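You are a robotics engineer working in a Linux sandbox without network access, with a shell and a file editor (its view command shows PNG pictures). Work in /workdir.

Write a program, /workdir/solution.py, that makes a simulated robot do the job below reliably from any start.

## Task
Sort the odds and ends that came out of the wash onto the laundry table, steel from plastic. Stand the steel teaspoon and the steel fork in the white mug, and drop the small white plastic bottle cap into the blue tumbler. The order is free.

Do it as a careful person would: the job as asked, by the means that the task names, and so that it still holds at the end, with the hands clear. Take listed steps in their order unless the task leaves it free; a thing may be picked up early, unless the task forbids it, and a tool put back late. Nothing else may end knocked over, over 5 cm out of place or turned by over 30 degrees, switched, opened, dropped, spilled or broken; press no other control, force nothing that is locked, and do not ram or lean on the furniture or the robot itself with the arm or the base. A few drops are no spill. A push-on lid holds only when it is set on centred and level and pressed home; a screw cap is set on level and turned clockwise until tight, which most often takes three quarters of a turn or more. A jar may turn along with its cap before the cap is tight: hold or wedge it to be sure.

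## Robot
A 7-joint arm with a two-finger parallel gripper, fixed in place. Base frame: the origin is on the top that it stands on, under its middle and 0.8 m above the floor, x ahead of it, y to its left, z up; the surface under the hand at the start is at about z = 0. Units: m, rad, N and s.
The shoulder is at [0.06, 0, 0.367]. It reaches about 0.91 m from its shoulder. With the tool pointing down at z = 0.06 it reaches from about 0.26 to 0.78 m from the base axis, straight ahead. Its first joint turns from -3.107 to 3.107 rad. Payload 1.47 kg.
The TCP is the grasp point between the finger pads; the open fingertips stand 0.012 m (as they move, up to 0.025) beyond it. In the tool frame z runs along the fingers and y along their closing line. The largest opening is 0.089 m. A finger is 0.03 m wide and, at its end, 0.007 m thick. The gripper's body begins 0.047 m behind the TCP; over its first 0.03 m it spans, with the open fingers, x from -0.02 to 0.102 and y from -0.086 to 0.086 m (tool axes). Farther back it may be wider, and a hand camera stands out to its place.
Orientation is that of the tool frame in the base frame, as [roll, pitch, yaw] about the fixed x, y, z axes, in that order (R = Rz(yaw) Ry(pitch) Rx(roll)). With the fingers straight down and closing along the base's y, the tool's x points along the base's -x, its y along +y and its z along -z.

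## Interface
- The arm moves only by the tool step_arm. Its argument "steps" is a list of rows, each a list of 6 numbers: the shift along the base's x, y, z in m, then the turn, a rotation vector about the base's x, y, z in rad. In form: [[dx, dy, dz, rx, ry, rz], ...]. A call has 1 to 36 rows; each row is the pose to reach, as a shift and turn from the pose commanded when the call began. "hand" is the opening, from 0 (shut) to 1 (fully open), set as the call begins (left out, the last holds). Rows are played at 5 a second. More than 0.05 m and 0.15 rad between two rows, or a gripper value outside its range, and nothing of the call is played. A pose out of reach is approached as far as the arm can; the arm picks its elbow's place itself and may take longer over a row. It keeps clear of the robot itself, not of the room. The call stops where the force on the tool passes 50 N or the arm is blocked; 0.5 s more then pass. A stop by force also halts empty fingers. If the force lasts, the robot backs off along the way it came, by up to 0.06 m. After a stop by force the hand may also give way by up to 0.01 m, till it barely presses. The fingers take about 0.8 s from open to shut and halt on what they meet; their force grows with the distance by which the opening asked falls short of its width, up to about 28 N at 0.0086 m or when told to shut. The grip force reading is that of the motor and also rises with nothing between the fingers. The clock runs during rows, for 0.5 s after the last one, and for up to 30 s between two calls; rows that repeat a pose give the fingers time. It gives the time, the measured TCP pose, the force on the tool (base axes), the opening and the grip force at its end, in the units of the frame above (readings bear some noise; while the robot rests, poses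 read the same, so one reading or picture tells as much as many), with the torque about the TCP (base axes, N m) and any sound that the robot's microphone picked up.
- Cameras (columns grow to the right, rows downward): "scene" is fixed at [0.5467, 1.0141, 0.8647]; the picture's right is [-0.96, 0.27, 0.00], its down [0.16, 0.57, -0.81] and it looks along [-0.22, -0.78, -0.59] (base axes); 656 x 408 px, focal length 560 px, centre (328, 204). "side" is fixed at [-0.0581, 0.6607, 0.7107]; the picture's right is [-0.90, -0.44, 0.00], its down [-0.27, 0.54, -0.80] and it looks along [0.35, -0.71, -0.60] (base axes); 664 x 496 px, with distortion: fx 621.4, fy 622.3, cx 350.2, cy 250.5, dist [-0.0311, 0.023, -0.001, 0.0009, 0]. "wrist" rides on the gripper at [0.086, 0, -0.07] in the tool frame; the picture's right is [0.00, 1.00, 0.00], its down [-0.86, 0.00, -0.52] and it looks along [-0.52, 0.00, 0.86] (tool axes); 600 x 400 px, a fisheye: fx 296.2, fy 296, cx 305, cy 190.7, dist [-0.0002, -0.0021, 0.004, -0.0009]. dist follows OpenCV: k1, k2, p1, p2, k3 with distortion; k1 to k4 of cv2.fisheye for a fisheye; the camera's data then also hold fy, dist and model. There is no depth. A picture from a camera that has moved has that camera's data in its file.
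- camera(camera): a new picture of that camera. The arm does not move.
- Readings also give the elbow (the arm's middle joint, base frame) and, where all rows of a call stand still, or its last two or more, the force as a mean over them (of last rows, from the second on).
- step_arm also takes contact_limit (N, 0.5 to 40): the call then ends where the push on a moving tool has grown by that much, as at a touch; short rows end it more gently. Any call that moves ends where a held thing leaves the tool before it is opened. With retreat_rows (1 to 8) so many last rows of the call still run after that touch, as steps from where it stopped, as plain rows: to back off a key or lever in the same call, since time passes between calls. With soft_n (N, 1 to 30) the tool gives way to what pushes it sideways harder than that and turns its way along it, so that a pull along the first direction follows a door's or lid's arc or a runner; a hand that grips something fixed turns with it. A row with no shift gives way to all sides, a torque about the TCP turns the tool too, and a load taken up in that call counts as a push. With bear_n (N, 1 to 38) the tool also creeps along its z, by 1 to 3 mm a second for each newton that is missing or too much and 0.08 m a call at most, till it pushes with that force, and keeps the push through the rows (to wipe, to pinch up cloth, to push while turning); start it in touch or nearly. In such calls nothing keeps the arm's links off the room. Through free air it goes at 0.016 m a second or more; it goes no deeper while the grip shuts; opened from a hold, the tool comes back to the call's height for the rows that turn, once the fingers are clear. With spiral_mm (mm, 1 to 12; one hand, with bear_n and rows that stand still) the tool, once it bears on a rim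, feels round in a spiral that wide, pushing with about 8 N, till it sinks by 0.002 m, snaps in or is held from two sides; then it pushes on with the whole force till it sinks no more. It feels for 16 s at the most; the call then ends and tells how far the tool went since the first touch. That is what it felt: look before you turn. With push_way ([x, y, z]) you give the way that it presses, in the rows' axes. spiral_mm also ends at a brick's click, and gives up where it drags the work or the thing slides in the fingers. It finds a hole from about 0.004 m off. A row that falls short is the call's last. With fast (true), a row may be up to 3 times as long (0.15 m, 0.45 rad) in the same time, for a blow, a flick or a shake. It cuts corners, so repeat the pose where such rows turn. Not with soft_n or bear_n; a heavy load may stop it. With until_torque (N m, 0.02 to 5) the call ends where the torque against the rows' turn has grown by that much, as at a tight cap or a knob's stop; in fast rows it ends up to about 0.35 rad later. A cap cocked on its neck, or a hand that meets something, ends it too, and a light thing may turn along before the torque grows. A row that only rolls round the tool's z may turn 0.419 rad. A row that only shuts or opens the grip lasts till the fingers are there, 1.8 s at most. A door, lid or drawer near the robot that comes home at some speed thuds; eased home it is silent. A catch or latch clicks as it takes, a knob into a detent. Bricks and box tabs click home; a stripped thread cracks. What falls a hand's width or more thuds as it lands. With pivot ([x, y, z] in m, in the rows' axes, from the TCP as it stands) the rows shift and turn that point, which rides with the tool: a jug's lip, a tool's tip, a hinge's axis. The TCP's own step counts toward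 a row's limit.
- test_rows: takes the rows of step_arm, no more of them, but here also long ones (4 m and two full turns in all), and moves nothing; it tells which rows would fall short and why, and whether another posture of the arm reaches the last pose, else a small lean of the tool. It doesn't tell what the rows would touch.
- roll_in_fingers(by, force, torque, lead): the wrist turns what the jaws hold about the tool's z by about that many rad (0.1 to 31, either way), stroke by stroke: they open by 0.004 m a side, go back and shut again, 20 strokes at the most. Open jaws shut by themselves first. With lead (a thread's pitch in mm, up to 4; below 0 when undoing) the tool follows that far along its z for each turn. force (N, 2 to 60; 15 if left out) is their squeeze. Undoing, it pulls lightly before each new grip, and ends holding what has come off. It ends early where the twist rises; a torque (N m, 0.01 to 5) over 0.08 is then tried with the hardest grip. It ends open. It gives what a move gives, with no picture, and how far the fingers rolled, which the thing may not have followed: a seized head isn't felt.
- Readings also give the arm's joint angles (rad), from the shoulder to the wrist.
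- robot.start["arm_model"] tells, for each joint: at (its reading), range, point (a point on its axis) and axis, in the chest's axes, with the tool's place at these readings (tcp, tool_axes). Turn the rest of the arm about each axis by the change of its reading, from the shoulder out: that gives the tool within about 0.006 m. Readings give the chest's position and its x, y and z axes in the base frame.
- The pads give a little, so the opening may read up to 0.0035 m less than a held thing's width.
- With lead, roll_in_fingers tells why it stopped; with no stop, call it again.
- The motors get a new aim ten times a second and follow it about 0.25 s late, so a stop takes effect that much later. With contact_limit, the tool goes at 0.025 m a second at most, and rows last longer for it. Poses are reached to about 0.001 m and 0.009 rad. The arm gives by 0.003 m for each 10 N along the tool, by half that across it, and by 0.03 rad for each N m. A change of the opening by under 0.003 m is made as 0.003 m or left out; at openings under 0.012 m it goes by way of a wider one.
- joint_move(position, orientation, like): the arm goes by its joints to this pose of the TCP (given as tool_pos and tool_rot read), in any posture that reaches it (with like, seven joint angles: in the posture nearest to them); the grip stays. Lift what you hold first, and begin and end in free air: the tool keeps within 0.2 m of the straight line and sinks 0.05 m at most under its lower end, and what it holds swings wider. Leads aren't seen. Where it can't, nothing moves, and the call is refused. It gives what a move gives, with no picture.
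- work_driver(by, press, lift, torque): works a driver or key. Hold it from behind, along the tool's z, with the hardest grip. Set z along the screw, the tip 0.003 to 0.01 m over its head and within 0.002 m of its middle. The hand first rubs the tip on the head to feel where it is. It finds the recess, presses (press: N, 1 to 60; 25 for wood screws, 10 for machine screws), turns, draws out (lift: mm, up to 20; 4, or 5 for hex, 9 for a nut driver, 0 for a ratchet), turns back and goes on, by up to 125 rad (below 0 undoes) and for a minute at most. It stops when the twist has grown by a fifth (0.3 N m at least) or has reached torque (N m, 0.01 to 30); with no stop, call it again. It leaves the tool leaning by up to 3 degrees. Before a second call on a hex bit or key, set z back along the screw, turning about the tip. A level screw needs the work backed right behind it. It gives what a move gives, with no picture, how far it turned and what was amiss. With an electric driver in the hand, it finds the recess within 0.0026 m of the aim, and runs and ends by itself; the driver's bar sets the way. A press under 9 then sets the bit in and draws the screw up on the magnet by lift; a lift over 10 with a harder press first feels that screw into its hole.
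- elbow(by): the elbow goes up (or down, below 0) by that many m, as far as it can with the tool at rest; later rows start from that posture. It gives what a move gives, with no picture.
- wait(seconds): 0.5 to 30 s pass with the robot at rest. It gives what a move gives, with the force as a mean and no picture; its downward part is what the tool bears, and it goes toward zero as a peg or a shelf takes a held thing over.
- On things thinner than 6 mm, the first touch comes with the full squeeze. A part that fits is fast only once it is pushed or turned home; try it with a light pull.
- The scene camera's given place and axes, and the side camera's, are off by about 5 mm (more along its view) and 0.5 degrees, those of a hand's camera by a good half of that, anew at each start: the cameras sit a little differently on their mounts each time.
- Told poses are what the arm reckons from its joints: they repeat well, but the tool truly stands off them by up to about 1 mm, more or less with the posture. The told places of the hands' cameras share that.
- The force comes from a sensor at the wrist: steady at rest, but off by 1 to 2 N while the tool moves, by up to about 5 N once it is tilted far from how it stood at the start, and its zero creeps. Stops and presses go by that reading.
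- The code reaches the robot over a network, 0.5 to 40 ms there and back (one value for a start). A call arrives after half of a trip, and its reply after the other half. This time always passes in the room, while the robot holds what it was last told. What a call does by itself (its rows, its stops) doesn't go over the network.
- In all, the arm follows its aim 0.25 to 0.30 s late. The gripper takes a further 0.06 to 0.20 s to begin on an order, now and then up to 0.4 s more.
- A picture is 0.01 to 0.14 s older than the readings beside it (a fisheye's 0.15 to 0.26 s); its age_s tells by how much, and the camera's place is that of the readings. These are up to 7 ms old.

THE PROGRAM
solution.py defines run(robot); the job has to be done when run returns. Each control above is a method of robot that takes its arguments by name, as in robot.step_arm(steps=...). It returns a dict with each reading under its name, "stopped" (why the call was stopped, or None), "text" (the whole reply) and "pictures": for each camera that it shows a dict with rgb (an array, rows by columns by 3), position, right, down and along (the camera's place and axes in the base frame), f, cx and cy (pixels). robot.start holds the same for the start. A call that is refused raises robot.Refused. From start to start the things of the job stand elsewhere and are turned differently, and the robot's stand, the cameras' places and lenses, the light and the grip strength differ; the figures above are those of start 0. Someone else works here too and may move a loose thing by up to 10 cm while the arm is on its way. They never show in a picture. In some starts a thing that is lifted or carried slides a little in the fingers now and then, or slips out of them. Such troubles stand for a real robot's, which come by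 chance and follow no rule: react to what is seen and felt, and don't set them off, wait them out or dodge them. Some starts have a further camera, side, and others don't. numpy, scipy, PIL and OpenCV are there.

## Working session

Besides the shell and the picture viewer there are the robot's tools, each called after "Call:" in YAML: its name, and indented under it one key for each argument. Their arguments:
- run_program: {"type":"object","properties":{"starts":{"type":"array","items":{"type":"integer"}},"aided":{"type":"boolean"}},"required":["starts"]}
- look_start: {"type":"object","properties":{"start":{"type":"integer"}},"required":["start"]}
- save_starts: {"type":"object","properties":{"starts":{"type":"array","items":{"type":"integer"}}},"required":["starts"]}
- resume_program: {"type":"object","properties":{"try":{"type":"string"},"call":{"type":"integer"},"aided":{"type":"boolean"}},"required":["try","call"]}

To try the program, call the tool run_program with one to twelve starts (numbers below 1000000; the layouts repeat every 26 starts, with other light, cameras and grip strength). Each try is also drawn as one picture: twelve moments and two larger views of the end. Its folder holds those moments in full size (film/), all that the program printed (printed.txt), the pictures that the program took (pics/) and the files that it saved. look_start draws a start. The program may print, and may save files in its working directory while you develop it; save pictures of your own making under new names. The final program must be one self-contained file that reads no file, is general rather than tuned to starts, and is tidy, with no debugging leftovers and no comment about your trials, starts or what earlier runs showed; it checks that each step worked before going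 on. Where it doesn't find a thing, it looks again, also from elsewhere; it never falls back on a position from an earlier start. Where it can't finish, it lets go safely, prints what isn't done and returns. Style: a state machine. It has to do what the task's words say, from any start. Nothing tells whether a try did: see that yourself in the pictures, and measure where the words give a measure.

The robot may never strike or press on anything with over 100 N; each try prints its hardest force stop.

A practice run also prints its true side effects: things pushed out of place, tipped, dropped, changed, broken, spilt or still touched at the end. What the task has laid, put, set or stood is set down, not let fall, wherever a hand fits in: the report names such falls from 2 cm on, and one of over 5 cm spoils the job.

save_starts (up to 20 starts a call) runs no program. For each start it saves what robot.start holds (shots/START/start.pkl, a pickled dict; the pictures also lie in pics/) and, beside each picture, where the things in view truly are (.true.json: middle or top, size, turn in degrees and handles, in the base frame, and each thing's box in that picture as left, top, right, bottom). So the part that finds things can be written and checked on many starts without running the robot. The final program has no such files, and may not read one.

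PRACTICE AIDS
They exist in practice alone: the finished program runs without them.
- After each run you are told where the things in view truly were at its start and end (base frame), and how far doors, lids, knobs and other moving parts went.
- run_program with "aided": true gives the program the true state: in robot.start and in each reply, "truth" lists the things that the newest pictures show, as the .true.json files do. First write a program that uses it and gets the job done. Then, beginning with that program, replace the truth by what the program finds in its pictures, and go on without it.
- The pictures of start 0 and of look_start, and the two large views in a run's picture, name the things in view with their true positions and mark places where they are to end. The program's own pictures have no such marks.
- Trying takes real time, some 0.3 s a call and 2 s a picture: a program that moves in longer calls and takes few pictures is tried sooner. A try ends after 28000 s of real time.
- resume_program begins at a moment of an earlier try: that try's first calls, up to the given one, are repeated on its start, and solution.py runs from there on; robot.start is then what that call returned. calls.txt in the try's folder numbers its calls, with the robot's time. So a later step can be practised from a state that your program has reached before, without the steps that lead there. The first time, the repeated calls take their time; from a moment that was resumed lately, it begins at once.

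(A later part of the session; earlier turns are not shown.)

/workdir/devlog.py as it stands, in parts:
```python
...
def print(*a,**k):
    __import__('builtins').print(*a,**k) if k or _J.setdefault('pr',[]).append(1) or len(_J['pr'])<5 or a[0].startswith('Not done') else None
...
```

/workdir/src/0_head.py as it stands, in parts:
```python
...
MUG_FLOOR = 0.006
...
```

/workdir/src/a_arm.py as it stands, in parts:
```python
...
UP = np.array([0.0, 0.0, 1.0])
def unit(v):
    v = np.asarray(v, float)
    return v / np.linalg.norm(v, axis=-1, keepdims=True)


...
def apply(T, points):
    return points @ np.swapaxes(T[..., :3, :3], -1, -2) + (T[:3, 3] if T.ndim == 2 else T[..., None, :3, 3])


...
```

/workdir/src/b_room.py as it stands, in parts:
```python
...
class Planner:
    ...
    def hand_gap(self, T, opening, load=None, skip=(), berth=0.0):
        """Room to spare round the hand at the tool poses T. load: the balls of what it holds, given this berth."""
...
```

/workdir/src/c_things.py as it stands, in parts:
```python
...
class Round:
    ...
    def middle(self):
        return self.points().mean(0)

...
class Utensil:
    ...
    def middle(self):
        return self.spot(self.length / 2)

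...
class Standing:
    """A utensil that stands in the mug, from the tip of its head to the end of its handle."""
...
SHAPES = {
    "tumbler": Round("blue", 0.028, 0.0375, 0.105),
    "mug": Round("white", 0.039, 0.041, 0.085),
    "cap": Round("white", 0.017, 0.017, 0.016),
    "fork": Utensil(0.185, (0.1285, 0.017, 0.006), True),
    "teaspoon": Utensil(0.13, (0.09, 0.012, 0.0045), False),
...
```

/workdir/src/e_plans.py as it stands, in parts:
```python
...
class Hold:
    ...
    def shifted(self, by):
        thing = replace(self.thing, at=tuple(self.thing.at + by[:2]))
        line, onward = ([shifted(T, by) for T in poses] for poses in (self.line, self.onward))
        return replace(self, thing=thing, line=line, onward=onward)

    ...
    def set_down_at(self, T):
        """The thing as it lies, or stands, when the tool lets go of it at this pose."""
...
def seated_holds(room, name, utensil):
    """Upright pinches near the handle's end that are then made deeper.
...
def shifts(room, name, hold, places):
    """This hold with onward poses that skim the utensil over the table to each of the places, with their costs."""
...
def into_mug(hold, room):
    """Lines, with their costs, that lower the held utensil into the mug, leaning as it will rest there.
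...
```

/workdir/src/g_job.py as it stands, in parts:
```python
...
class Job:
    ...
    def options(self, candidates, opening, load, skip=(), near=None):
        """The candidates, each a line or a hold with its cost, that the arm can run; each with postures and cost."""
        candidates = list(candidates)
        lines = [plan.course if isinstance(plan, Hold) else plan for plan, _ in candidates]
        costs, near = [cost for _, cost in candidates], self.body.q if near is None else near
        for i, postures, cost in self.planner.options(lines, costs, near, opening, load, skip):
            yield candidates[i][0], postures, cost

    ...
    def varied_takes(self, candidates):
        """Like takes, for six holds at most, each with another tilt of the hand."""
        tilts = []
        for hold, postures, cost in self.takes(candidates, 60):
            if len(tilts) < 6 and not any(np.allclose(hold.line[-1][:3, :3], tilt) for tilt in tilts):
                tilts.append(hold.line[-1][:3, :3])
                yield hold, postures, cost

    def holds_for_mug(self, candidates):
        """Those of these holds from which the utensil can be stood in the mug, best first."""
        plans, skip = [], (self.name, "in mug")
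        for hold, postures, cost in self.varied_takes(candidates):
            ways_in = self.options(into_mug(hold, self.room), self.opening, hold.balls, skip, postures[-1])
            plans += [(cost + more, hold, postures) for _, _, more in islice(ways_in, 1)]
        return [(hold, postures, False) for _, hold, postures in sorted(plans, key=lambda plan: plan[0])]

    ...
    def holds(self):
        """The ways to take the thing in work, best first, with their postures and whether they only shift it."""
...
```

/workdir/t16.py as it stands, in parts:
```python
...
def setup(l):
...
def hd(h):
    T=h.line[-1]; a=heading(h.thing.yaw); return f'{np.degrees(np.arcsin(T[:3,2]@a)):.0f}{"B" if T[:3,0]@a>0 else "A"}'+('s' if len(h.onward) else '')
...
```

```bash
cd /workdir; cat src/d_vision.py
```

```text
# ---------------------------------------------------------------- seeing

def ramp(x, zero, one):
    return np.clip((x - zero) / (one - zero), 0, 1).astype(np.float32)


def sample(image, uv):
    """The image's values at pixel positions of any shape; zero outside of it."""
    flat = uv.reshape(-1, 2).astype(np.float32)
    rows = np.resize(flat, (len(flat) // 1024 + 1, 1024, 2))
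    values = cv2.remap(image, rows[..., 0], rows[..., 1], cv2.INTER_LINEAR)
    return values.reshape(-1, *image.shape[2:])[:len(flat)].reshape(uv.shape[:-1] + image.shape[2:])


def tints(rgb):
    """Log colour ratios (red to green, blue to green) and log brightness."""
    log = np.log(np.asarray(rgb, np.float32) + 6)
    return np.stack([log[..., 0] - log[..., 1], log[..., 2] - log[..., 1]], -1), log.mean(-1)


class View:
    """One picture, with its lens, its colour classes and the parts of it that the robot hides."""

    def __init__(self, picture, robot_balls):
        self.rgb = np.ascontiguousarray(picture["rgb"][..., :3], np.uint8)
        self.position = np.array(picture["position"], float)
        self.axes = np.array([picture["right"], picture["down"], picture["along"]], float)
        self.told = self.position, self.axes
        self.focal = np.array([picture["f"], picture.get("fy", picture["f"])])
        self.centre = np.array([picture["cx"], picture["cy"]])
        self.dist = np.array(picture.get("dist", np.zeros(5)), float)
        self.fisheye = picture.get("model") == "fisheye"
        self.open = self.unhidden(robot_balls)
        self.smooth = cv2.GaussianBlur(self.rgb.astype(np.float32), (0, 0), 0.7)
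        hue, strength, value = np.moveaxis(cv2.cvtColor(self.smooth / 255, cv2.COLOR_RGB2HSV), -1, 0)
        lit = value > 0.08
        self.maps = {name: (mask & lit).astype(np.float32) for name, mask in {
            "wood": (hue > 22) & (hue < 55) & (strength > 0.28),
            "green": (hue > 100) & (hue < 200) & (strength > 0.12),
            "pink": (hue > 315) & (hue < 352) & (strength > 0.45)}.items()}

    def remount(self, offset):
        """Shifts and turns the camera from its told place, in its own axes."""
        position, axes = self.told
        self.position, self.axes = position + offset[:3] @ axes, Rotation.from_rotvec(offset[3:]).as_matrix().T @ axes

    def project(self, P):
        x, y, z = np.moveaxis((P - self.position) @ self.axes.T, -1, 0)
        k = self.dist
        if self.fisheye:
            r = np.hypot(x, y) + 1e-12
            angle = np.arctan2(r, z)
            scale = angle * np.polyval([*k[3::-1], 1], np.minimum(angle, 1.4) ** 2) / r
            a, b = x * scale, y * scale
        else:
            a, b = x / np.maximum(z, 1e-3), y / np.maximum(z, 1e-3)
            r2 = a * a + b * b
            scale = np.polyval([k[4], k[1], k[0], 1], np.minimum(r2, 1))
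            a, b = (a * scale + 2 * k[2] * a * b + k[3] * (r2 + 2 * a * a),
                    b * scale + 2 * k[3] * a * b + k[2] * (r2 + 2 * b * b))
        return np.stack([a, b], -1) * self.focal + self.centre

    def unhidden(self, balls, step=4):
        """1 where the picture shows neither the robot nor the lens's dark corners."""
        height, width = self.rgb.shape[:2]
        columns, rows = np.meshgrid(np.arange(step / 2, width, step), np.arange(step / 2, height, step))
        flat = (np.stack([columns, rows], -1) - self.centre) / self.focal
        r = np.linalg.norm(flat, axis=-1, keepdims=True) + 1e-9
        angle = r if self.fisheye else np.arctan(r)
        rays = np.concatenate([flat / r * np.sin(angle), np.cos(angle)], -1) @ self.axes
        balls = np.vstack([balls, [(0.06, 0, z, 0.062 if z < 0.13 else 0.054) for z in np.arange(0.11, 0.4, 0.03)],
                           [(-0.1, 0.17, z, 0.038) for z in np.arange(0.11, 0.8, 0.03)]])
        to = balls[:, :3] - self.position
        distance = np.linalg.norm(to, axis=1)
        seen = distance > balls[:, 3] + 0.01
        spread = np.arcsin(balls[seen, 3] / distance[seen]) + 0.012
        hidden = (rays @ unit(to[seen]).T > np.cos(spread)).any(-1) | (angle[..., 0] > 1.05)
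        crossings = (np.array(PLATE)[:, None, None] - self.position) / np.where(rays == 0, 1e-9, rays)
        enter, leave = crossings.min(0).max(-1), crossings.max(0).min(-1)
        hidden |= (enter < leave + 0.004) & (leave > 0)
        return cv2.resize((~hidden).astype(np.float32), (width, height), interpolation=cv2.INTER_NEAREST)

    def balance(self, room):
        """Adds the colour classes that depend on the light; the table's wood is the grey card."""
        u, v = np.meshgrid(np.arange(-0.2, 0.7, 0.01), room.wall - np.arange(0.01, TABLE_DEPTH, 0.01))
        uv = self.project(room.to_base(u, v))
        wood = sample(self.smooth, uv)[sample(self.maps["wood"] * self.open, uv) > 0.9]
        wood_tint, wood_light = (np.median(x, 0) for x in tints(wood if len(wood) > 30 else [(150, 120, 70)]))
        tint, light = tints(self.smooth)
        red, blue = np.moveaxis(tint - (wood_tint - WOOD_TINT), -1, 0)
        # Glossy sides mirror the table, so both classes reach some way toward the wood's colour.
        warm = np.clip((red * WOOD_TINT[0] + blue * WOOD_TINT[1]) / (WOOD_TINT @ WOOD_TINT), 0, 0.3)
        self.maps["white"] = (ramp(np.hypot(red - warm * WOOD_TINT[0], blue - warm * WOOD_TINT[1]), 0.28, 0.12)
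                              * ramp(light - wood_light, -1.25, -0.85))
        self.maps["blue"] = ramp(np.minimum(blue, (blue - red) / 1.6), 0.2, 0.4)
        self.maps["faint blue"] = ramp(blue, -0.3, 0.05) * ramp(blue - red, -0.5, -0.1)
        return self

    def without(self, things, grow=2):
        """The open part of the picture, less what these things cover."""
        covered = np.zeros(self.open.shape, np.uint8)
        for thing in things:
            hull = cv2.convexHull(np.clip(self.project(thing.points()), -2000, 2000).round().astype(np.int32))
            cv2.fillConvexPoly(covered, hull, 1)
        return self.open * (1 - cv2.dilate(covered, np.ones((2 * grow + 1,) * 2, np.uint8)))

    def share_of(self, colour, P):
        """The share of each row of points that shows this colour, and the share that is in sight at all."""
        uv = self.project(P)
        seen = sample(self.open, uv)
        return (sample(self.maps[colour], uv) * seen).sum(-1) / (seen.sum(-1) + 1e-6), seen.mean(-1)

    def share_seen(self, thing, others=()):
        return sample(self.without(others), self.project(thing.points())).mean()

    def error_at(self, point):
        """How far off a place that is read from this view may be."""
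        return 0.011 * np.sum((point - self.position) ** 2) / self.position[2]


def find_wall(views, near=None):
    """Angle and distance of the line where the wood meets the green wall, and how much of it was seen."""
    def best(angles, distances, gap):
        angle, distance, u = np.meshgrid(angles, distances, np.arange(-0.1, 0.9, 0.01), indexing="ij")
        line = heading(angle) * distance[..., None] + heading(angle + np.pi / 2) * u[..., None]
        votes = sum((1 if view.fisheye else 0.3)
                    * (sample(view.maps["wood"], view.project(line - gap * heading(angle)))
                       * sample(view.maps["green"], view.project(line + gap * heading(angle)))).sum(-1)
                    for view in views)
        i, j = np.unravel_index(cv2.GaussianBlur(votes, (3, 3), 0).argmax(), votes.shape)
        return angles[i], distances[j], votes[i, j]

    angle, distance = near or best(np.radians(np.arange(-180, 180, 2.0)), np.arange(0.25, 0.7, 0.01), 0.02)[:2]
    return best(angle + np.radians(np.arange(-3, 3.1, 0.25)), distance + np.arange(-0.03, 0.031, 0.002), 0.005)


def find_tray(views, room):
    """The box, in table axes, round the pink tray, or None. It errs on the large side."""
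    u, v = np.meshgrid(np.arange(-0.6, 0.9, 0.004), room.wall - np.arange(0, TABLE_DEPTH, 0.004))
    votes = looks = 1e-3
    for view in views:
        uv, weight = view.project(room.to_base(u, v, TRAY_HEIGHT)), 3 if view.fisheye else 1
        votes = votes + weight * sample(view.maps["pink"] * view.open, uv)
        looks = looks + weight * sample(view.open, uv)
    mask = cv2.morphologyEx(((votes > 0.4 * looks) & (looks > 0.5)).astype(np.uint8), cv2.MORPH_CLOSE, np.ones((5, 5)))
    count, labels, stats, _ = cv2.connectedComponentsWithStats(cv2.morphologyEx(mask, cv2.MORPH_OPEN, np.ones((3, 3))))
    if count < 2 or stats[1:, cv2.CC_STAT_AREA].max() < 250:
        return None
    patch = labels == 1 + stats[1:, cv2.CC_STAT_AREA].argmax()
    return np.array([(u[patch].min() - 0.05, v[patch].min(), -1), (u[patch].max(), room.wall, TRAY_HEIGHT + 0.004)])


def fit_tray(views, room):
    """The tray's box with its two sides toward the work set where the best views show them."""
    box = room.tray.copy()
    for corner, axis, outward in ((1, 0, 1), (0, 1, -1)):
        edges = box[corner, axis] + outward * np.arange(-0.08, 0.04, 0.001)
        along = box[1 - corner, 1 - axis] - outward * np.linspace(-0.04, -0.17, 30)
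        u, v = (edges[:, None], along)[::1 - 2 * axis]
        found = []
        for view in views:
            (foot, seen), (rim, _) = (view.share_of("pink", room.to_base(u, v, z)) for z in (0.005, TRAY_HEIGHT))
            if min(foot.max(), rim.max()) > 0.7:
                last = min(np.flatnonzero(foot > 0.5)[-1], np.flatnonzero(rim > 0.5)[-1])
                if last < len(edges) - 8 and seen[last:last + 8].min() > 0.4:
                    found.append((view.error_at(room.to_base(u, v).mean((0, 1))), edges[last]))
        if found:
            box[corner, axis] = np.median([edge for _, edge in sorted(found)[:3]]) + outward * 0.003
    return box


def climb(score, start, steps):
    """Improves the parameters start on ever finer grids; score rates many sets of them at once."""
    best = np.array(start, float)
    grid = np.stack(np.meshgrid(*[np.arange(-2, 3)] * len(best)), -1).reshape(-1, len(best))
    grid = grid[np.argsort(np.abs(grid).sum(1), kind="stable")[:140]]
    for step in steps:
        trials = best + grid * step
        scores = score(trials, step[0])
        best = trials[scores.argmax()]
    return best, float(scores.max())


def outline_score(view, shape, at, lying, blur, mask, bleed=1.0):
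    """How well the shape's colour fills its outline and stops there, from 0 to 1, for many places at once.

    bleed: by how many pixels the colour runs over the outline."""
    uv = view.project(shape.rings(at, lying))
    corner = np.take_along_axis(uv, (uv @ heading(np.linspace(0, 2 * np.pi, 24, endpoint=False))[:, :2].T)
                                .argmax(1)[..., None], 1)
    edge = np.roll(corner, -1, 1) - corner
    length = np.linalg.norm(edge, axis=-1)
    outward = (edge[..., ::-1] * (1, -1) / (length[..., None] + 1e-9))[:, :, None]
    rim = corner[:, :, None] + np.array([1 / 6, 1 / 2, 5 / 6])[:, None] * edge[:, :, None]
    rim = rim + np.reshape(bleed, (-1, 1, 1, 1)) * outward
    middle = uv.mean(1)[:, None, None]
    pixels = view.focal[0] / np.linalg.norm(np.c_[at, np.zeros(len(at))] - view.position, axis=1)
    band = np.maximum(1.2, (blur + 0.0012) * pixels)[:, None, None, None]
    layers = np.dstack([view.maps[shape.colour], mask, view.maps.get("faint " + shape.colour, view.maps[shape.colour])])
    inside, outside = (sample(layers, rim + side * band * outward) for side in (-1, 1))
    core = np.max([sample(view.maps[shape.colour], rim + share * (middle - rim))
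                   for share in ((0.2, 0.5) if shape.is_vessel else (0.7,))], 0)
    weight = length[..., None] * inside[..., 1] * outside[..., 1]
    total = np.maximum(weight.sum((1, 2)), 0.7 * 3 * length.sum(1))
    contrast = (weight * (inside - outside)[..., ::2].max(-1)).sum((1, 2)) / total
    filled = (weight * core).sum((1, 2)) / (weight.sum((1, 2)) + 1e-6)
    return contrast * (0.3 + 0.7 * filled)


def search_places(room, near, radius, step):
    u, v = np.meshgrid(np.arange(*TABLE_SPAN, step), room.wall - np.arange(0.01, TABLE_DEPTH, step))
    P = room.to_base(u, v).reshape(-1, 3)
    keep = room.on_table(P)
    if near is not None:
        keep &= np.linalg.norm(P[:, :2] - near, axis=1) < radius
    return P[keep, :2]


def find_round(view, room, shape, others=(), near=None, radius=0.15, may_lie=False):
    """The best fit of a mug, tumbler or cap in this view, or None."""
    step = shape.rim / 4
    mask = view.without(others)
    places = search_places(room, near, radius, step)
    found = []
    for lying in (False, True)[:1 + may_lie]:
        middles = np.c_[places, np.full(len(places), shape.rim if lying else 0.9 * shape.height)]
        probes = middles[:, None] + 0.75 * shape.rim * heading(np.arange(8) * np.pi / 4)
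        trials = places[sample(view.maps[shape.colour] * mask, view.project(probes)).mean(1) > 0.4]
        trials = np.c_[trials, np.ones(len(trials))]
        if lying:
            trials = np.array([(*p, yaw) for p in trials[::2] for yaw in np.arange(12) * np.pi / 6])
        if not len(trials):
            continue

        def score(x, blur):
            return outline_score(view, shape, x[:, :2], x[:, 3] if lying else None, blur, mask, x[:, 2].clip(0, 2.5))

        scores = np.concatenate([score(trials[i:i + 2000], step) for i in range(0, len(trials), 2000)])
        size = trials.shape[1]
        for _ in range(4 if lying else 2):
            start = trials[scores.argmax()]
            if scores.max() > 0.15:
                x = climb(score, start, np.outer((0.5, 0.2, 0.07, 0.03), (step, step, 3, 0.3)[:size]))[0]
                found.append(replace(shape, at=tuple(x[:2]), lying=x[3] if lying else None,
                                     score=float(score(x[None], shape.rim / 12)[0]) - 0.12 * lying))
            scores[np.linalg.norm((trials - start) * (1, 1, 0, 0.03)[:size], axis=1) < shape.rim] = -1
    return max(found, key=lambda thing: thing.score, default=None)


def find_ears(views, mug):
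    """The ways in which the mug's handle may stand out: all that no view shows to be bare."""
    ways = np.linspace(0, 2 * np.pi, 24, endpoint=False)
    out, z, aside = (x.ravel() for x in np.meshgrid((0.058, 0.064), np.linspace(0.03, 0.068, 6), (-0.1, 0, 0.1)))
    P = np.r_[mug.at, 0] + heading(ways[:, None] + aside) * out[:, None] + z[:, None] * UP
    bare = np.zeros(len(ways), bool)
    for view in views:
        uv = view.project(P)
        seen = sample(view.without([mug]), uv) > 0.9
        white = (sample(view.maps["white"], uv) * seen).sum(1) / np.maximum(seen.sum(1), 1)
        bare |= (seen.mean(1) > 0.6) & (white < 0.08)
    return tuple(ways[~bare])


def bare_ground(rgb, valid, wood, cell):
    """A map of the table with all narrow things taken away. Cloth keeps its stripes, which run toward the wall."""
    def block(length, width):
        return np.ones((int(length / cell) | 1, int(width / cell) | 1))

    cloth = cv2.morphologyEx(valid * (wood < 0.5), cv2.MORPH_CLOSE, block(0.014, 0.014)) * valid
    cloth *= cv2.dilate(cv2.morphologyEx(cloth, cv2.MORPH_OPEN, block(0.04, 0.04)), block(0.3, 0))
    plain, ground = valid - cloth, rgb
    if plain.any():
        nearest = distance_transform_edt(plain == 0, return_distances=False, return_indices=True)
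        wide = cv2.blur(rgb * plain[..., None], (41, 41)) / (cv2.blur(plain, (41, 41))[..., None] + 1e-6)
        ground = np.where(plain[..., None] > 0, rgb, wide[tuple(nearest)])
    ground = cv2.medianBlur(ground.clip(0, 255).astype(np.uint8), int(0.05 / cell) | 1)
    rows, columns = np.nonzero(cloth)
    along = np.arange(-5, 6)[:, None] * int(0.016 / cell) + rows
    there = (along >= 0) & (along < len(rgb)) & (valid[along % len(rgb), columns] > 0)
    samples = np.sort(np.where(there[..., None], rgb[along % len(rgb), columns], np.inf), 0)
    ground[rows, columns] = samples[there.sum(0) // 2, np.arange(len(rows))]
    return ground


class FlatMap:
    """The table from above as one view shows it, marked where something narrow differs from what lies round it."""

    def __init__(self, view, room, others, low, high, cell):
        self.room, self.low, self.cell = room, np.array(low), cell
        u, v = np.meshgrid(np.arange(low[0], high[0], cell), np.arange(low[1], high[1], cell))
        P = room.to_base(u, v, 0.002)
        uv = view.project(P)
        tray = cv2.dilate(cv2.morphologyEx(view.maps["pink"], cv2.MORPH_OPEN, np.ones((3, 3))), np.ones((7, 7)))
        self.valid = ((sample(view.without(others) - tray, uv) > 0.9) & room.on_table(P)).astype(np.float32)
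        rgb = sample(view.smooth, uv)
        ground = bare_ground(rgb, self.valid, sample(view.maps["wood"], uv), cell)
        (tint, light), (ground_tint, ground_light) = tints(rgb), tints(ground)
        self.odd = self.valid * ramp(np.hypot(np.linalg.norm(tint - ground_tint, axis=-1),
                                              0.4 * np.maximum(np.abs(light - ground_light) - 0.25, 0)), 0.05, 0.33)

    def read(self, P):
        return sample(np.dstack([self.odd, self.valid]), ((P @ self.room.axes.T)[..., :2] - self.low) / self.cell)


def stencil(shape, cell):
    """Points on and round a utensil, from its middle, and how far each is covered by it."""
    along, across = np.meshgrid(np.arange(-shape.length / 2 - 0.012, shape.length / 2 + 0.012, 0.0005),
                                np.arange(-0.022, 0.0221, 0.0005))
    on = shape.covers(along, across)
    near = distance_transform_edt(~on) * 0.0005 < 0.009
    soft = cv2.GaussianBlur(on.astype(np.float32), (0, 0), 0.7 * cell / 0.0005)
    pick = (slice(None, None, round(cell / 0.0005)),) * 2
    return tuple(x[pick][near[pick]] for x in (along, across, soft))


def flat_score(flat, points, trials, share=0.85):
    """How well a utensil's stencil matches the map at each (x, y, yaw), up to 1 if this share of it is in sight."""
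    along, across, cover = points
    P = (np.c_[trials[:, :2], np.zeros(len(trials))][:, None] + heading(trials[:, 2])[:, None] * along[:, None]
         + heading(trials[:, 2] + np.pi / 2)[:, None] * across[:, None])
    odd, valid = np.moveaxis(flat.read(P), -1, 0)
    count = valid.sum(1, keepdims=True) + 1e-6
    a = valid * (odd - (valid * odd).sum(1, keepdims=True) / count)
    b = valid * (cover - (valid * cover).sum(1, keepdims=True) / count)
    match = (a * b).sum(1) / np.sqrt(((a * a).sum(1) + 0.004 * count[:, 0]) * (b * b).sum(1) + 1e-9)
    return match * np.sqrt(np.minimum(1, (valid * cover).sum(1) / cover.sum() / share))


def find_utensil(view, room, shape, others=(), near=None, radius=0.15):
    """The best fit of a fork or spoon that lies flat on the table in this view, or None."""
    places = search_places(room, near, radius, 0.005)
    if not len(places):
        return None
    Q = places @ room.axes[:2, :2].T
    flat = FlatMap(view, room, others, Q.min(0) - 0.11, Q.max(0) + 0.11, 0.002)
    along, across, cover = points = stencil(shape, 0.002)
    allowed = np.zeros(flat.odd.shape, np.uint8)
    allowed[tuple(((Q - flat.low) / flat.cell).round().astype(int).T[::-1])] = 1
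    allowed = cv2.dilate(allowed, np.ones((5, 5))) > 0
    size, trials = int(shape.length / 2 / flat.cell) + 10, []
    for yaw in np.radians(np.arange(0, 360, 5)):
        offset = (np.outer(along, heading(yaw)) + np.outer(across, heading(yaw + np.pi / 2))) @ room.axes[:2].T
        kernel = np.zeros((2 * size + 1,) * 2, np.float32)
        np.add.at(kernel, tuple((offset / flat.cell + size).round().astype(int).T[::-1]), cover - cover.mean())
        response = cv2.filter2D(flat.odd, -1, kernel, borderType=cv2.BORDER_CONSTANT) * allowed
        peaks = np.argwhere(allowed & (response == cv2.dilate(response, np.ones((9, 9)))))
        peaks = peaks[np.argsort(-response[tuple(peaks.T)])[:20]]
        trials += [(*room.to_base(*(flat.low + peak[::-1] * flat.cell))[:2], yaw) for peak in peaks]
    if not trials:
        return None
    trials, found = np.array(trials), []
    scores = flat_score(flat, points, trials)
    for _ in range(6):
        start = trials[scores.argmax()]
        found.append(climb(lambda x, _: flat_score(flat, points, x), start, np.outer((1, 0.5), (0.002, 0.002, 0.03))))
        apart = trials - start
        scores[(np.linalg.norm(apart[:, :2], axis=1) < 0.03) & (np.cos(apart[:, 2]) > 0.8)] = -1
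    x = max(found, key=lambda f: f[1])[0]
    return fit_utensil(view, room, replace(shape, at=tuple(x[:2]), yaw=x[2]), others)


def fit_utensil(view, room, guess, others=()):
    """Refines the place of a utensil."""
    middle = (guess.middle @ room.axes.T)[:2]
    flat = FlatMap(view, room, others, middle - 0.14, middle + 0.14, 0.001)
    pixel = np.linalg.norm(guess.middle - view.position) / view.focal[0]
    points = stencil(guess, 0.001 if pixel < 0.0012 else 0.0015)
    x, score = climb(lambda x, _: flat_score(flat, points, x), (*guess.at, guess.yaw),
                     np.outer((1, 0.5, 0.2), (0.0015, 0.0015, 0.015)))
    return replace(guess, at=tuple(x[:2]), yaw=x[2], score=score)


def lies_there(view, room, utensil):
    """Whether a view from right over its handle shows the utensil at its known place, and not farther along."""
    middle = (utensil.middle @ room.axes.T)[:2]
    flat = FlatMap(view, room, (), middle - 0.2, middle + 0.2, 0.001)
    along, aside = (x.reshape(-1, 1) for x in np.meshgrid(np.arange(-20, 21) * 0.005, np.arange(-4, 5) * 0.001))
    at = utensil.middle + along * heading(utensil.yaw) + aside * heading(utensil.yaw + np.pi / 2)
    scores = flat_score(flat, stencil(utensil, 0.0015), np.c_[at[:, :2], np.full(len(at), utensil.yaw)], 0.1)
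    shift = np.abs(along[:, 0])
    return scores[shift < 0.012].max() > max(0.45, scores[shift > 0.03].max() - 0.2)


def find(view, room, name, others, near=None, radius=0.15):
    """The thing of this name where the view clearly shows it, or None."""
    shape = SHAPES[name]
    if isinstance(shape, Utensil):
        fit = find_utensil(view, room, shape, others, near, radius)
    else:
        fit = find_round(view, room, shape, others, near, radius, may_lie=name != "mug")
    if fit is None or fit.score < {"tumbler": 0.5, "mug": 0.58, "cap": 0.8}.get(name, 0.74):
        return None
    fit = replace(fit, error=view.error_at(fit.middle) / view.share_seen(fit, others).clip(0.4, 1) ** 2)
    return replace(fit, ears=find_ears([view], fit)) if name == "mug" else fit


def floor_contrast(view, tumbler, height=0.018):
    """How much lighter one part of the tumbler's floor is than another; an empty floor is evenly dark."""
    x, y = np.meshgrid(*[np.linspace(-0.024, 0.024, 25)] * 2)
    P = np.stack([x, y, np.full_like(x, height)], -1)[np.hypot(x, y) < 0.024] + tumbler.grip_spot
    at_rim = view.position + (P - view.position) * (view.position[2] - tumbler.height) / (view.position[2] - height)
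    P = P[np.linalg.norm(at_rim[:, :2] - tumbler.at, axis=1) < tumbler.rim - 0.005]
    red = np.log(sample(view.smooth, view.project(P))[:, 0] + 6) if len(P) else [0]
    return np.subtract(*np.percentile(red, (80, 10)))


class Edges:
    """The edges that a view shows in and round the mug, less the mug's own: how clear each is and how it runs.

    An edge's normal is kept as a squared complex number, so that it counts alike whichever side is the lighter."""

    def __init__(self, view, mug):
        self.view, self.mug = view, mug
        log = np.log(view.rgb.astype(np.float32) + 12)
        fine = cv2.GaussianBlur(log, (0, 0), 0.9) - 0.7 * cv2.GaussianBlur(log, (0, 0), 2.5)
        field = ((cv2.Sobel(fine, -1, 1, 0) + 1j * cv2.Sobel(fine, -1, 0, 1)) ** 2).sum(-1)
        size = np.abs(field)
        crest = size >= 0.5 * cv2.dilate(size, np.ones((3, 3)))
        self.field = field * view.open * crest / (size + 2 * np.percentile(size[view.open > 0], 30) + 0.08)
        ring = heading(np.arange(48) * np.pi / 24)
        floor, inner, outer = (view.project(mug.grip_spot + z * UP + radius * ring) for radius, z in (
            (mug.foot - 0.0035, MUG_FLOOR), (mug.rim - 0.004, mug.height), (mug.rim, mug.height)))
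        for circle in (floor, inner, outer):
            self.strike_out(circle, 5)
        self.mouth = cv2.fillConvexPoly(np.zeros_like(view.open), outer.round().astype(np.int32), 1)
        self.scale = np.ptp(outer, axis=0).max() / (2 * mug.rim)

    @staticmethod
    def normals(uv):
        return (np.roll(uv, 1, -2) - np.roll(uv, -1, -2)) @ (0.5j, -0.5) + 1e-9

    def strike_out(self, uv, width=3):
        """Leaves the edges that run along this closed row of pixels out of further matches."""
        ways, corners = np.zeros(self.field.shape), uv.round().astype(int).tolist()
        for a, b, way in zip(corners, corners[1:] + corners, np.angle(self.normals(uv)) + 2 * np.pi):
            cv2.line(ways, a, b, way, width)
        self.field[(ways > 0) & (np.cos(np.angle(self.field) - 2 * ways) > 0.6)] = 0

    def matcher(self, blur, size):
        """A function that tells for closed rows of points, round a thing this long, how well they run along edges.

        It weighs the whole outline against the part that is seen in the mug's mouth, and gives up to 1."""
        layers = cv2.GaussianBlur(np.dstack([self.field.real, self.field.imag]), (0, 0), blur) * np.hypot(1, blur)
        layers = np.dstack([layers, self.mouth]).astype(np.float32)

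        def match(P):
            uv = self.view.project(P)
            normal, (real, imaginary, in_mouth) = self.normals(uv), np.moveaxis(sample(layers, uv), -1, 0)
            length = np.abs(normal)
            fit = np.minimum(1, ((real - 1j * imaginary) * (normal / length) ** 2).real)
            in_sight = np.maximum(in_mouth, P[..., 2] > self.mug.height)
            means = [(fit * length * part).sum(1) / np.maximum((length * part).sum(1), least * size * self.scale)
                     for part, least in ((in_sight, 1.4), (in_mouth, 0.9))]
            return np.sqrt(np.maximum(means, 0).prod(0))

        return match


def contour(shape, cell=0.0005):
    """Points round a utensil's outline: how far each is from its tip, and to its side."""
    back, across = np.meshgrid(np.arange(-0.002, shape.length + 0.002, cell), np.arange(-0.015, 0.0151, cell))
    on = shape.covers(shape.length / 2 - back, across).astype(np.uint8)
    columns, rows = max(cv2.findContours(on, cv2.RETR_EXTERNAL, cv2.CHAIN_APPROX_NONE)[0], key=len)[::6, 0].T
    return back[rows, columns], across[rows, columns]


def fit_standing(edges, shape, alone):
    """The best fit of a utensil that leans in the mug: its score, its place from the mug's foot, and its outline.

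    One that is alone there rests on the floor and the rim."""
    mug, (back, across) = edges.mug, contour(shape)

    def frame(x):
        """The tip, the way up and the way across, for rows of (x, y, z, way, lean, roll)."""
        way, lean, roll = x[:, 3], x[:, 4:5], x[:, 5:]
        up, level = heading(way) * np.sin(lean) + UP * np.cos(lean), heading(way + np.pi / 2)
        return x[:, :3], up, level * np.cos(roll) + np.cross(up, level) * np.sin(roll)

    def outline(x):
        tip, up, side = (v[:, None] for v in frame(x))
        return mug.grip_spot + tip + up * back[:, None] + side * across[:, None]

    def score(match, x, _=None):
        tip, up, _ = frame(x)
        at_rim = tip + up * (mug.height - tip[:, 2:]) / up[:, 2:]
        out, raised = np.linalg.norm([at_rim[:, :2], tip[:, :2]], axis=-1), tip[:, 2] - MUG_FLOOR
        faults = [50 * (out.max(0) - mug.foot + 0.002), -50 * raised, (20 if alone else 2) * raised,
                  8 * alone * (0.028 - out[0]), (0.5 if alone else 0.15) * (0.42 - x[:, 4]), 0.1 * np.abs(x[:, 5])]
        return match(outline(x)) - np.maximum(faults, 0).sum(0)

    spots = np.vstack([r * heading(np.arange(0, 2 * np.pi, 0.005 / r)) for r in np.arange(0.004, 0.036, 0.006)])
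    tip, rest = (x.reshape(-1, 3) for x in np.broadcast_arrays(spots[:, None], spots))
    trials = np.c_[tip + MUG_FLOOR * UP, np.arctan2(*(rest - tip).T[1::-1]),
                   np.arctan2(np.linalg.norm(rest - tip, axis=1), mug.height - MUG_FLOOR), np.zeros(len(tip))]
    trials = trials[trials[:, 4] > 0.12]
    rough, fine = (partial(score, edges.matcher(blur, shape.length)) for blur in (2, 1))
    steps = np.outer((1, 1, 0.5, 0.5), (0.002, 0.002, 0.004, 0.03, 0.03, 0.2))
    starts = trials[np.argsort(-np.concatenate([rough(part) for part in np.array_split(trials, 10)]))[:40]]
    x, value = max((climb(fine, start, steps) for start in starts), key=lambda fit: fit[1])
    tip, up, _ = (v[0] for v in frame(x[None]))
    return value, Standing(tip, tip + shape.length * up), outline(x[None])[0]


def find_standing(view, mug, names):
    """Those of these utensils that a view from above shows standing in the mug, with their places from its foot."""
    edges, found = Edges(view, mug), {}
    for name in names if unit(view.position - mug.landmark)[2] > 0.92 else ():
        score, standing, outline = fit_standing(edges, SHAPES[name], alone=not found)
        if score > (0.2 if found else 0.24):
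            found[name] = standing
            edges.strike_out(view.project(outline))
    return found
```

```bash
cd /workdir; cat t16.py lib.py devlog.py build.py sh.sh seat.sh probe4.py t9.py
```

```text
from lib import *
import time,sys
from multiprocessing import Pool
def setup(l):
    st,_=load(l); arm=Arm(st); b=rballs(arm,st['joint angles'],0.089)
    V={n:View(p,b) for n,p in st['pictures'].items()}; room=Room(*find_wall(V.values())[:2])
    for v in V.values(): v.balance(room)
    room.tray=np.array([(-0.35,room.wall-0.252,-1),(0.012,room.wall,0.039)]); room.things=layout(l)
    if 'mug' not in room.things: room.things['mug']=find_round(V['side'],room,SHAPES['mug'])
    room.things['tumbler']=replace(room.things['tumbler'],lying=None); room.things.pop('cap',0)
    room.add_wood(lambda P:(P@room.axes[0])<0.43)
    job=Job.__new__(Job); job.room=room; job.planner=Planner(arm,room); job.holding=False; job.tries=Counter(); job.shifts=Counter(); job.misses=[]
    job.body=type('B',(),dict(q=np.array([room.angle+0.9,0,0,2.3,0,0.8,0])))
    return job
def hd(h):
    T=h.line[-1]; a=heading(h.thing.yaw); return f'{np.degrees(np.arcsin(T[:3,2]@a)):.0f}{"B" if T[:3,0]@a>0 else "A"}'+('s' if len(h.onward) else '')
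def one(a):
    l,order=a; job=setup(l); room=job.room; out=f'{l:2d} {order[0][0]}:'; t0=time.time()
    for name in order:
        job.name=name
        for k in range(6):
            job.tries[name]+=1
            o=next(job.holds(),None)
            if o is None: out+=f' {name[0]} NONE'; break
            h,p,sh=o; th=room.things.pop(name)
            if sh and len(h.onward):
                new=h.set_down_at(h.onward[-4]); room.things[name]=new; job.shifts[name]+=1
                out+=f' skim({hd(h)[:-1]} {np.linalg.norm(new.middle-th.middle)*100:.0f}cm {np.degrees((new.yaw-th.yaw+np.pi)%(2*np.pi)-np.pi):.0f})'; continue
            if sh:
                o=next(job.options(onto_free_place(room,name,h),job.opening,h.balls,(),p[0]),None)
                if o is None: out+=' NOPLACE'; break
                room.things[name]=h.set_down_at(o[0][-1]); out+=' shift'; continue
            L,p2,c=next(job.options(into_mug(h,room),job.opening,h.balls,('in mug',),p[-1]))
            top,bot=apply(L[-1],h.spine); d=unit(top-bot); ah=unit(d*(1,1,0)); mug=room.things['mug']
            S=np.linspace(0,1,17); P=np.array([apply(shifted(L[-1],(L[1]-L[-1])[:3,3]*s),h.shank) for s in S])
            cl=[o.gap(P).min(-1) for o in room.in_mug]
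            cl=[f'{g[4:,0].min()*1000:.0f} touch at {(S*79)[g[:,0]<0.002].max(initial=0):.0f}/{(S*79)[g[:,1]<0.002].max(initial=0):.0f}' for g in cl]
            ent=(apply(L[1],h.spine)[1][:2]-mug.at)@ah[:2]
            out+=f' | {name[0]} {hd(h):4s} way {np.degrees(np.arctan2(d[1],d[0])-room.angle+np.pi)%360-180:4.0f} lean {np.degrees(np.arccos(d[2])):.0f} c={c:.1f} dq={np.linalg.norm(p2[0]-p[-1]):.1f}'
            off=bot[:2]-mug.at; side=off-(off@ah[:2])*ah[:2]; foot=np.r_[mug.at+side-ah[:2]*0.024,MUG_FLOOR]
            room.standing[name]=Standing(foot,foot+SHAPES[name].length*(UP*np.cos(0.62)+ah*np.sin(0.62))).shifted(-mug.grip_spot)
            break
    return out+f' [{time.time()-t0:.0f}s]'
if __name__=='__main__':
    order={'f':('fork','teaspoon'),'t':('teaspoon','fork')}[sys.argv[1]]
    with Pool(2) as p:
        for r in p.imap(one,[(l,order) for l in (list(map(int,sys.argv[2:])) or range(26))]): print(r,flush=True)
import glob as _g
for _f in sorted(_g.glob('/workdir/src/*.py')): exec(compile(open(_f).read(),_f,'exec'))
from dev import load,starts,save,tile,pic
np.set_printoptions(precision=3,suppress=True,linewidth=200)
NAMES={'tumbler':'plastic tumbler','mug':'enamel mug','cap':'bottle cap','fork':'fork','teaspoon':'teaspoon'}
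def rballs(arm,q,op):
    F=arm.frames(q); hb=hand_balls(op)
    return np.vstack([np.c_[arm.link_balls(F)[0],LINK_BALLS[:,4]],np.c_[apply(F[0,6]@arm.tool,hb[:,:3]),hb[:,3]]])
def layout(l):
    T={}
    for s in starts():
        if s%26==l: T.update(load(s)[1])
    out={}
    for n,t in NAMES.items():
        if t in T:
            c=T[t]['centre']; yaw=np.radians(T[t]['yaw'])
            if n=='mug': c=np.array(c)-0.0147*heading(yaw); out[n]=replace(SHAPES[n],at=tuple(c[:2]),ears=(yaw-0.26,yaw,yaw+0.26))
            elif n in('fork','teaspoon'): out[n]=replace(SHAPES[n],at=tuple(c[:2]),yaw=yaw)
            else: out[n]=replace(SHAPES[n],at=tuple(c[:2]),lying=(np.radians(94) if c[2]<0.05 and n=='tumbler' else None))
    if 'mug' not in out and 'mug' in T:
        yaw=np.radians(T['mug']['yaw']); out['mug']=replace(SHAPES['mug'],at=tuple(T['mug']['top'][:2]),ears=(yaw-0.26,yaw,yaw+0.26))
    return out
import pickle
def look(fn):
    d=pickle.load(open(fn,'rb')); r=d['room']; room=Room(r['angle'],r['wall']); room.tray=None if r['tray'] is None else np.array(r['tray'])
    room.things={n:replace(SHAPES[n],**{k:v for k,v in t.items() if hasattr(SHAPES[n],k)}) for n,t in r['things'].items()}
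    v=View(d['picture'],d['balls'])
    if 'offset' in d:
        room.standing={n:Standing(*x) for n,x in r['standing'].items()}; room.wood=r['wood']; room.wood_depth=r['wood_depth']
        if v.fisheye: v.remount(d['offset'])
    return v.balance(room),room,d
def looks(run): return sorted(_g.glob(f'/workdir/runs/{run}*/look_*.pkl'))
# development logging (never part of the final program)
import time as _t, pickle as _p, traceback as _tb
np.set_printoptions(precision=4,suppress=True,linewidth=200)
_N={'tumbler':'plastic tumbler','mug':'enamel mug','cap':'bottle cap','fork':'fork','teaspoon':'teaspoon'}
_L=open('log.txt','w'); _J={'n':0,'pic':0,'truth':{}}
def _log(*a):
    if _L.tell()>2e6: raise SystemExit("log too long")
    print(*a,file=_L,flush=True)
_call=Body.call
def _c(self,control,**k):
    try: r=_call(self,control,**k)
    except Setback as e:
        _log('   REFUSED',control,'q',self.q,'->',np.array(k.get('like',0)),np.array(k.get('position',0))); raise
    _J['n']+=1; R=self.reading; job=_J.get('job')
    tr={n:t for t in R.get('truth',[]) for n,m in _N.items() if t['name']==m}
    for n,t in tr.items():
        o=_J['truth'].get(n)
        if o and np.linalg.norm(np.subtract(o['centre'],t['centre']))>0.004 and not(job and job.holding and job.name==n): _log('   MOVED',n,o['centre'],'->',t['centre'],t['yaw'],t['tilt'])
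    _J['truth'].update(tr)
    if control!='wait':
        extra=''
        if job and job.holding and job.name in tr:
            t=tr[job.name]; c=apply(np.linalg.inv(self.tool),np.array(t['centre'])); off=((c-job.hold.spine.mean(0))*1000).round(1); extra=f" off={off}"
            if np.linalg.norm(off-_J.get('off',off*0))>4: extra+=' SLID'; _J['off']=off
        elif job and not job.holding: _J.pop('off',0)
        odd=[x for x in R if x not in _J.setdefault('keys',set(R)) and x not in('mean force','taken') and not x.startswith(('joints allow','stopped'))]
        for x in odd: extra+=f' {x}: {R.pop(x)}'
        _log(f"  {_J['n']} {control} {k.get('camera','')}{k.get('hand','')} cl={k.get('contact_limit','')} t={R['time']:.1f} p={np.array(R['tool_pos'])} f={np.array(R['contact_force'])} m={np.array(R['moment'])} w={R['grip_width']} g={R['grasp_force']}",
             ('dq=%.2f'%np.abs(self.q-k['like']).max()) if 'like' in k else '',('LEFT' if 'left the tool' in r else 'TOUCH' if 'as much as was asked' in r else r[:90]) if r else '',extra)
    return r
Body.call=_c
_obs=Eyes.observe
def _o(self,view,ignore=()):
    t0=_t.time(); seen=_obs(self,view,ignore); out=[]
    for n,t in self.room.things.items():
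        tr=_J['truth'].get(n); e=''
        if tr:
            c=np.array(tr['centre'])[:2]
            if n=='mug': c=c-0.0147*heading(np.radians(tr['yaw']))[:2]; e=f" ears{len(t.ears)}{'' if any(np.cos(w-np.radians(tr['yaw']))>0.98 for w in t.ears) else 'MISS'}"
            e=f" d={np.linalg.norm(c-t.at)*1000:.1f}"+e
            if isinstance(t,Utensil): e+=f" dy={(np.degrees(t.yaw)-tr['yaw']+180)%360-180:.0f}"
        out.append(f"{'*' if n in seen else ''}{n[:4]} {t.score:.2f} e={t.error*1000:.0f}{e}"+('' if tr else f' {np.array(t.at)}'))
    r=self.room
    _log('   OBS',' | '.join(out),f'{_t.time()-t0:.1f}s',(self.offset*1000).round(1),f'wall {r.wall:.3f} {np.degrees(r.angle):.1f}','' if r.tray is None else f'tray {r.tray[1,0]:.3f} {r.tray[0,1]:.3f}'); return seen
Eyes.observe=_o
_look=Job.look
def _lk(self,camera='wrist'):
    v=_look(self,camera); r=self.room
    _p.dump(dict(picture=self.body.reading['pictures'][camera],balls=self.body.balls(self.hold.cover if self.holding else None),offset=self.eyes.offset,
        room=r.__dict__|{'things':{n:{k:x for k,x in t.__dict__.items() if k!='sightings'} for n,t in r.things.items()},'standing':{n:(t.foot,t.top) for n,t in r.standing.items()}},truth=dict(_J['truth']),state=_J.get('state'),name=self.name,tool=self.body.tool,q=self.body.q,
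        spine=self.hold.spine if self.holding else None,placed=set(self.placed),camera=camera),open(f"look_{_J['n']:03d}.pkl",'wb'))
    return v
Job.look=_lk
_fs=fit_standing
_lt=lies_there
def lies_there(*a):
    v=_lt(*a); _log('   NOTE lies',v); return v
def fit_standing(edges,shape,alone):
    v,s,o=_fs(edges,shape,alone); tr=_J['truth'].get('fork' if shape.tines else 'teaspoon'); d=s.top-s.foot
    _log(f"   NOTE standing {'fork' if shape.tines else 'spoon'} {v:.2f} lean {np.degrees(np.arccos(unit(d)[2])):.0f}", f"true lean {90-tr['tilt']} z {tr['centre'][2]} d={((s.top+s.foot)/2+edges.mug.grip_spot-tr['centre'])*1000}" if tr else ''); return v,s,o
_fc=floor_contrast
def floor_contrast(*a):
    v=_fc(*a); _log(f'   NOTE floor {v:.2f}'); return v
_rt=Planner.route
def _r(self,a,b,opening,load=None,landing=None,rounds=60):
    t0=_t.time(); r=_rt(self,a,b,opening,load,landing,rounds)
    if load is not None or r is None: _log('   ROUTE','careful' if landing else 'plain',None if r is None else len(r),f'dq={np.linalg.norm(a-b):.1f} {_t.time()-t0:.1f}s')
    return r
Planner.route=_r
def _wrap(name):
    f=getattr(Job,name)
    def g(self):
        _J['job']=self; _J['state']=name; _log('STATE',name,self.name,f"[{_t.time()-_J.setdefault('t0',_t.time()):.0f}s]")
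        try: r=f(self)
        except Setback as e: _log('SETBACK',self.name,name,e); raise
        except Exception: _log('SETBACK CRASH',_tb.format_exc()); raise
        if name=='approach' and self.hold:
            T=self.hold.line[-1]; u=self.hold.thing
            if isinstance(u,Utensil): a=heading(u.yaw); _log(f'   HOLD pitch {np.degrees(np.arcsin(T[:3,2]@a)):.0f}{"B" if T[:3,0]@a>0 else "A"} w={self.hold.width:.4f} shift={self.shifting} spine={self.hold.spine.ravel()}')
        return r
    setattr(Job,name,g)
for _s in State: _wrap(_s.name.lower())
def print(*a,**k):
    __import__('builtins').print(*a,**k) if k or _J.setdefault('pr',[]).append(1) or len(_J['pr'])<5 or a[0].startswith('Not done') else None
def run(robot):
    _J['truth'].update({n:t for t in robot.start.get('truth',[]) for n,m in _N.items() if t['name']==m})
    Job(robot).run()
import glob,sys
parts=[open(f).read().rstrip('\n') for f in sorted(glob.glob('/workdir/src/*.py'))]
s='\n\n\n'.join(parts)+'\n'
for f in sys.argv[1:]: s+='\n\n'+open(f).read()
open('/workdir/solution.py','w').write(s)
#!/bin/bash
# short view of a log: sh.sh RUN [all]
f=$(ls -d /workdir/runs/$1* | tail -1)/log.txt
if [ "$2" = all ]; then grep -v 'camera wrist' $f | cut -c1-${3:-210}; else grep -E 'SETBACK|SLID|MOVED|HOLD|NOTE|blocked|leant|left' $f | cut -c1-${3:-210}; fi
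for r in "$@"; do echo == $r; awk '/HOLD/{p=1} /STATE verify|STATE choose/{p=0} p' runs/$r*/log.txt | grep -E 'HOLD|seat|off=|SETBACK' | sed -e "s/\[[^{]*{'name.*'centre'//; s/'size[^y]*'yaw/yaw/; s/'handles.*//; s/ cl=[0-9.]* t=/ /; s/ w=.*off=/ off=/; s/ stops so far.*//" | cut -c1-150; done
def run(robot):
    _J['truth'].update({n:t for t in robot.start.get('truth',[]) for n,m in _N.items() if t['name']==m})
    job=Job(robot); job.tries['cap']=MAX_TRIES
    job.run()
_mv=Body.move
def _m(self,goals,**k):
    if k.get('step')==0.008:
        for g in goals:
            _mv(self,[g],**k); _log('   NOTE seat',self.reading['contact_force'],self.reading['moment'],_J['truth'].get(_J['job'].name))
    else: _mv(self,goals,**k)
Body.move=_m
from lib import *
import sys
ims=[]
for a in sys.argv[1:]:
    run,ns=a.split(':'); L=looks(run)
    for fn in (L[slice(*map(int,ns.split('-')))] if '-' in ns else [f for f in L if int(f[-7:-4]) in map(int,ns.split(','))]):
        v,room,d=look(fn); im=(v.rgb*(0.6+0.4*v.open[...,None])).astype(np.uint8); im=cv2.resize(im,(600,400))
        cv2.putText(im,run[-7:]+' '+fn[-7:-4]+' '+str(d['state'])+' '+str(d['name']),(5,20),0,0.6,(255,255,0),2); ims.append(im)
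im=tile(ims,3 if len(ims)>4 else 2)
save('pics/a.png',im if im.shape[1]<1500 else cv2.resize(im,None,fx=0.8,fy=0.8,interpolation=cv2.INTER_AREA))
```

```bash
cd /workdir; cat > t42.py <<'E'
from t16 import *
def one2(l):
    job=setup(l); room=job.room; out=f'{l}:'
    for name in ('fork','teaspoon'):
        job.name=name
        for k in range(6):
            th=room.things[name]
            S=list(seated_holds(room,name,th))
            spare=[round(float(job.planner.hand_gap(np.array(h.course),job.opening,None,(name,)).min())*1000) for h,_ in S]
            tk=list(job.varied_takes(S))
            m=job.holds_for_mug(S)
            out+=f'\n   {name} at {np.array(th.at)} uv {(th.middle@room.axes.T)[:2]} yaw {np.degrees(th.yaw-room.angle)%360:.0f} cand {len(S)} spare {spare} takes {[hd(t[0]) for t in tk]} mug {len(m)}'
            o=next(job.holds(),None)
            h,p,sh=o; room.things.pop(name)
            if sh and len(h.onward):
                new=h.set_down_at(h.onward[-4]); room.things[name]=new; job.shifts[name]+=1; continue
            if sh: break
            L,p2,c=next(job.options(into_mug(h,room),job.opening,h.balls,('in mug',),p[-1]))
            top,bot=apply(L[-1],h.spine); d=unit(top-bot); ah=unit(d*(1,1,0)); mug=room.things['mug']
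            off=bot[:2]-mug.at; side=off-(off@ah[:2])*ah[:2]; foot=np.r_[mug.at+side-ah[:2]*0.024,MUG_FLOOR]
            room.standing[name]=Standing(foot,foot+SHAPES[name].length*(UP*np.cos(0.62)+ah*np.sin(0.62))).shifted(-mug.grip_spot)
            break
    return out
if __name__=='__main__':
    with Pool(2) as p:
        for r in p.imap(one2,list(map(int,sys.argv[1:]))): print(r,flush=True)
E
OMP_NUM_THREADS=1 python t42.py 2 10 16 11
```

```text
2:
   fork at [0.248 0.006] uv [0.179 0.172] yaw 296 cand 4 spare [2, 1, 2, 1] takes ['0Bs'] mug 0
   teaspoon at [ 0.323 -0.124] uv [0.139 0.317] yaw 241 cand 4 spare [-23, -9, -23, -9] takes [] mug 0
   teaspoon at [ 0.297 -0.15 ] uv [0.103 0.316] yaw 301 cand 4 spare [21, 30, 7, 14] takes [] mug 1
   teaspoon at [ 0.318 -0.128] uv [0.133 0.316] yaw 301 cand 4 spare [-5, 10, -19, -13] takes ['0Bs'] mug 1
10:
   fork at [0.23 0.32] uv [0.32 0.23] yaw 90 cand 4 spare [22, 23, 9, 23] takes [] mug 1
   fork at [0.215 0.251] uv [0.251 0.215] yaw 120 cand 4 spare [30, 30, 12, 28] takes ['0As'] mug 1
   teaspoon at [0.199 0.117] uv [0.117 0.199] yaw 325 cand 4 spare [-47, -41, -47, -41] takes [] mug 0
   teaspoon at [0.279 0.19 ] uv [0.19  0.279] yaw 295 cand 4 spare [30, 30, 12, 28] takes ['0As', '0Bs'] mug 2
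16:
   fork at [ 0.171 -0.21 ] uv [0.171 0.21 ] yaw 81 cand 4 spare [0, 2, -31, -15] takes [] mug 0
   fork at [ 0.261 -0.251] uv [0.261 0.251] yaw 81 cand 4 spare [30, 30, 12, 28] takes ['0As'] mug 1
   teaspoon at [ 0.206 -0.096] uv [0.206 0.096] yaw 241 cand 4 spare [-12, -12, -41, -33] takes [] mug 0
   teaspoon at [ 0.275 -0.059] uv [0.275 0.059] yaw 271 cand 4 spare [16, 21, 12, 21] takes ['0As'] mug 1
11:
   fork at [0.238 0.029] uv [0.189 0.148] yaw 152 cand 4 spare [30, 30, 12, 28] takes [] mug 0
   fork at [0.264 0.045] uv [0.219 0.155] yaw 152 cand 4 spare [30, 30, 12, 28] takes [] mug 0
   fork at [0.307 0.046] uv [0.25  0.184] yaw 122 cand 4 spare [30, 30, 12, 28] takes ['0As'] mug 1
   teaspoon at [ 0.387 -0.144] uv [0.172 0.375] yaw 145 cand 4 spare [-94, -80, -105, -100] takes [] mug 0
   teaspoon at [ 0.286 -0.003] uv [0.2   0.205] yaw 115 cand 4 spare [30, 30, -3, 6] takes ['0As'] mug 1
```

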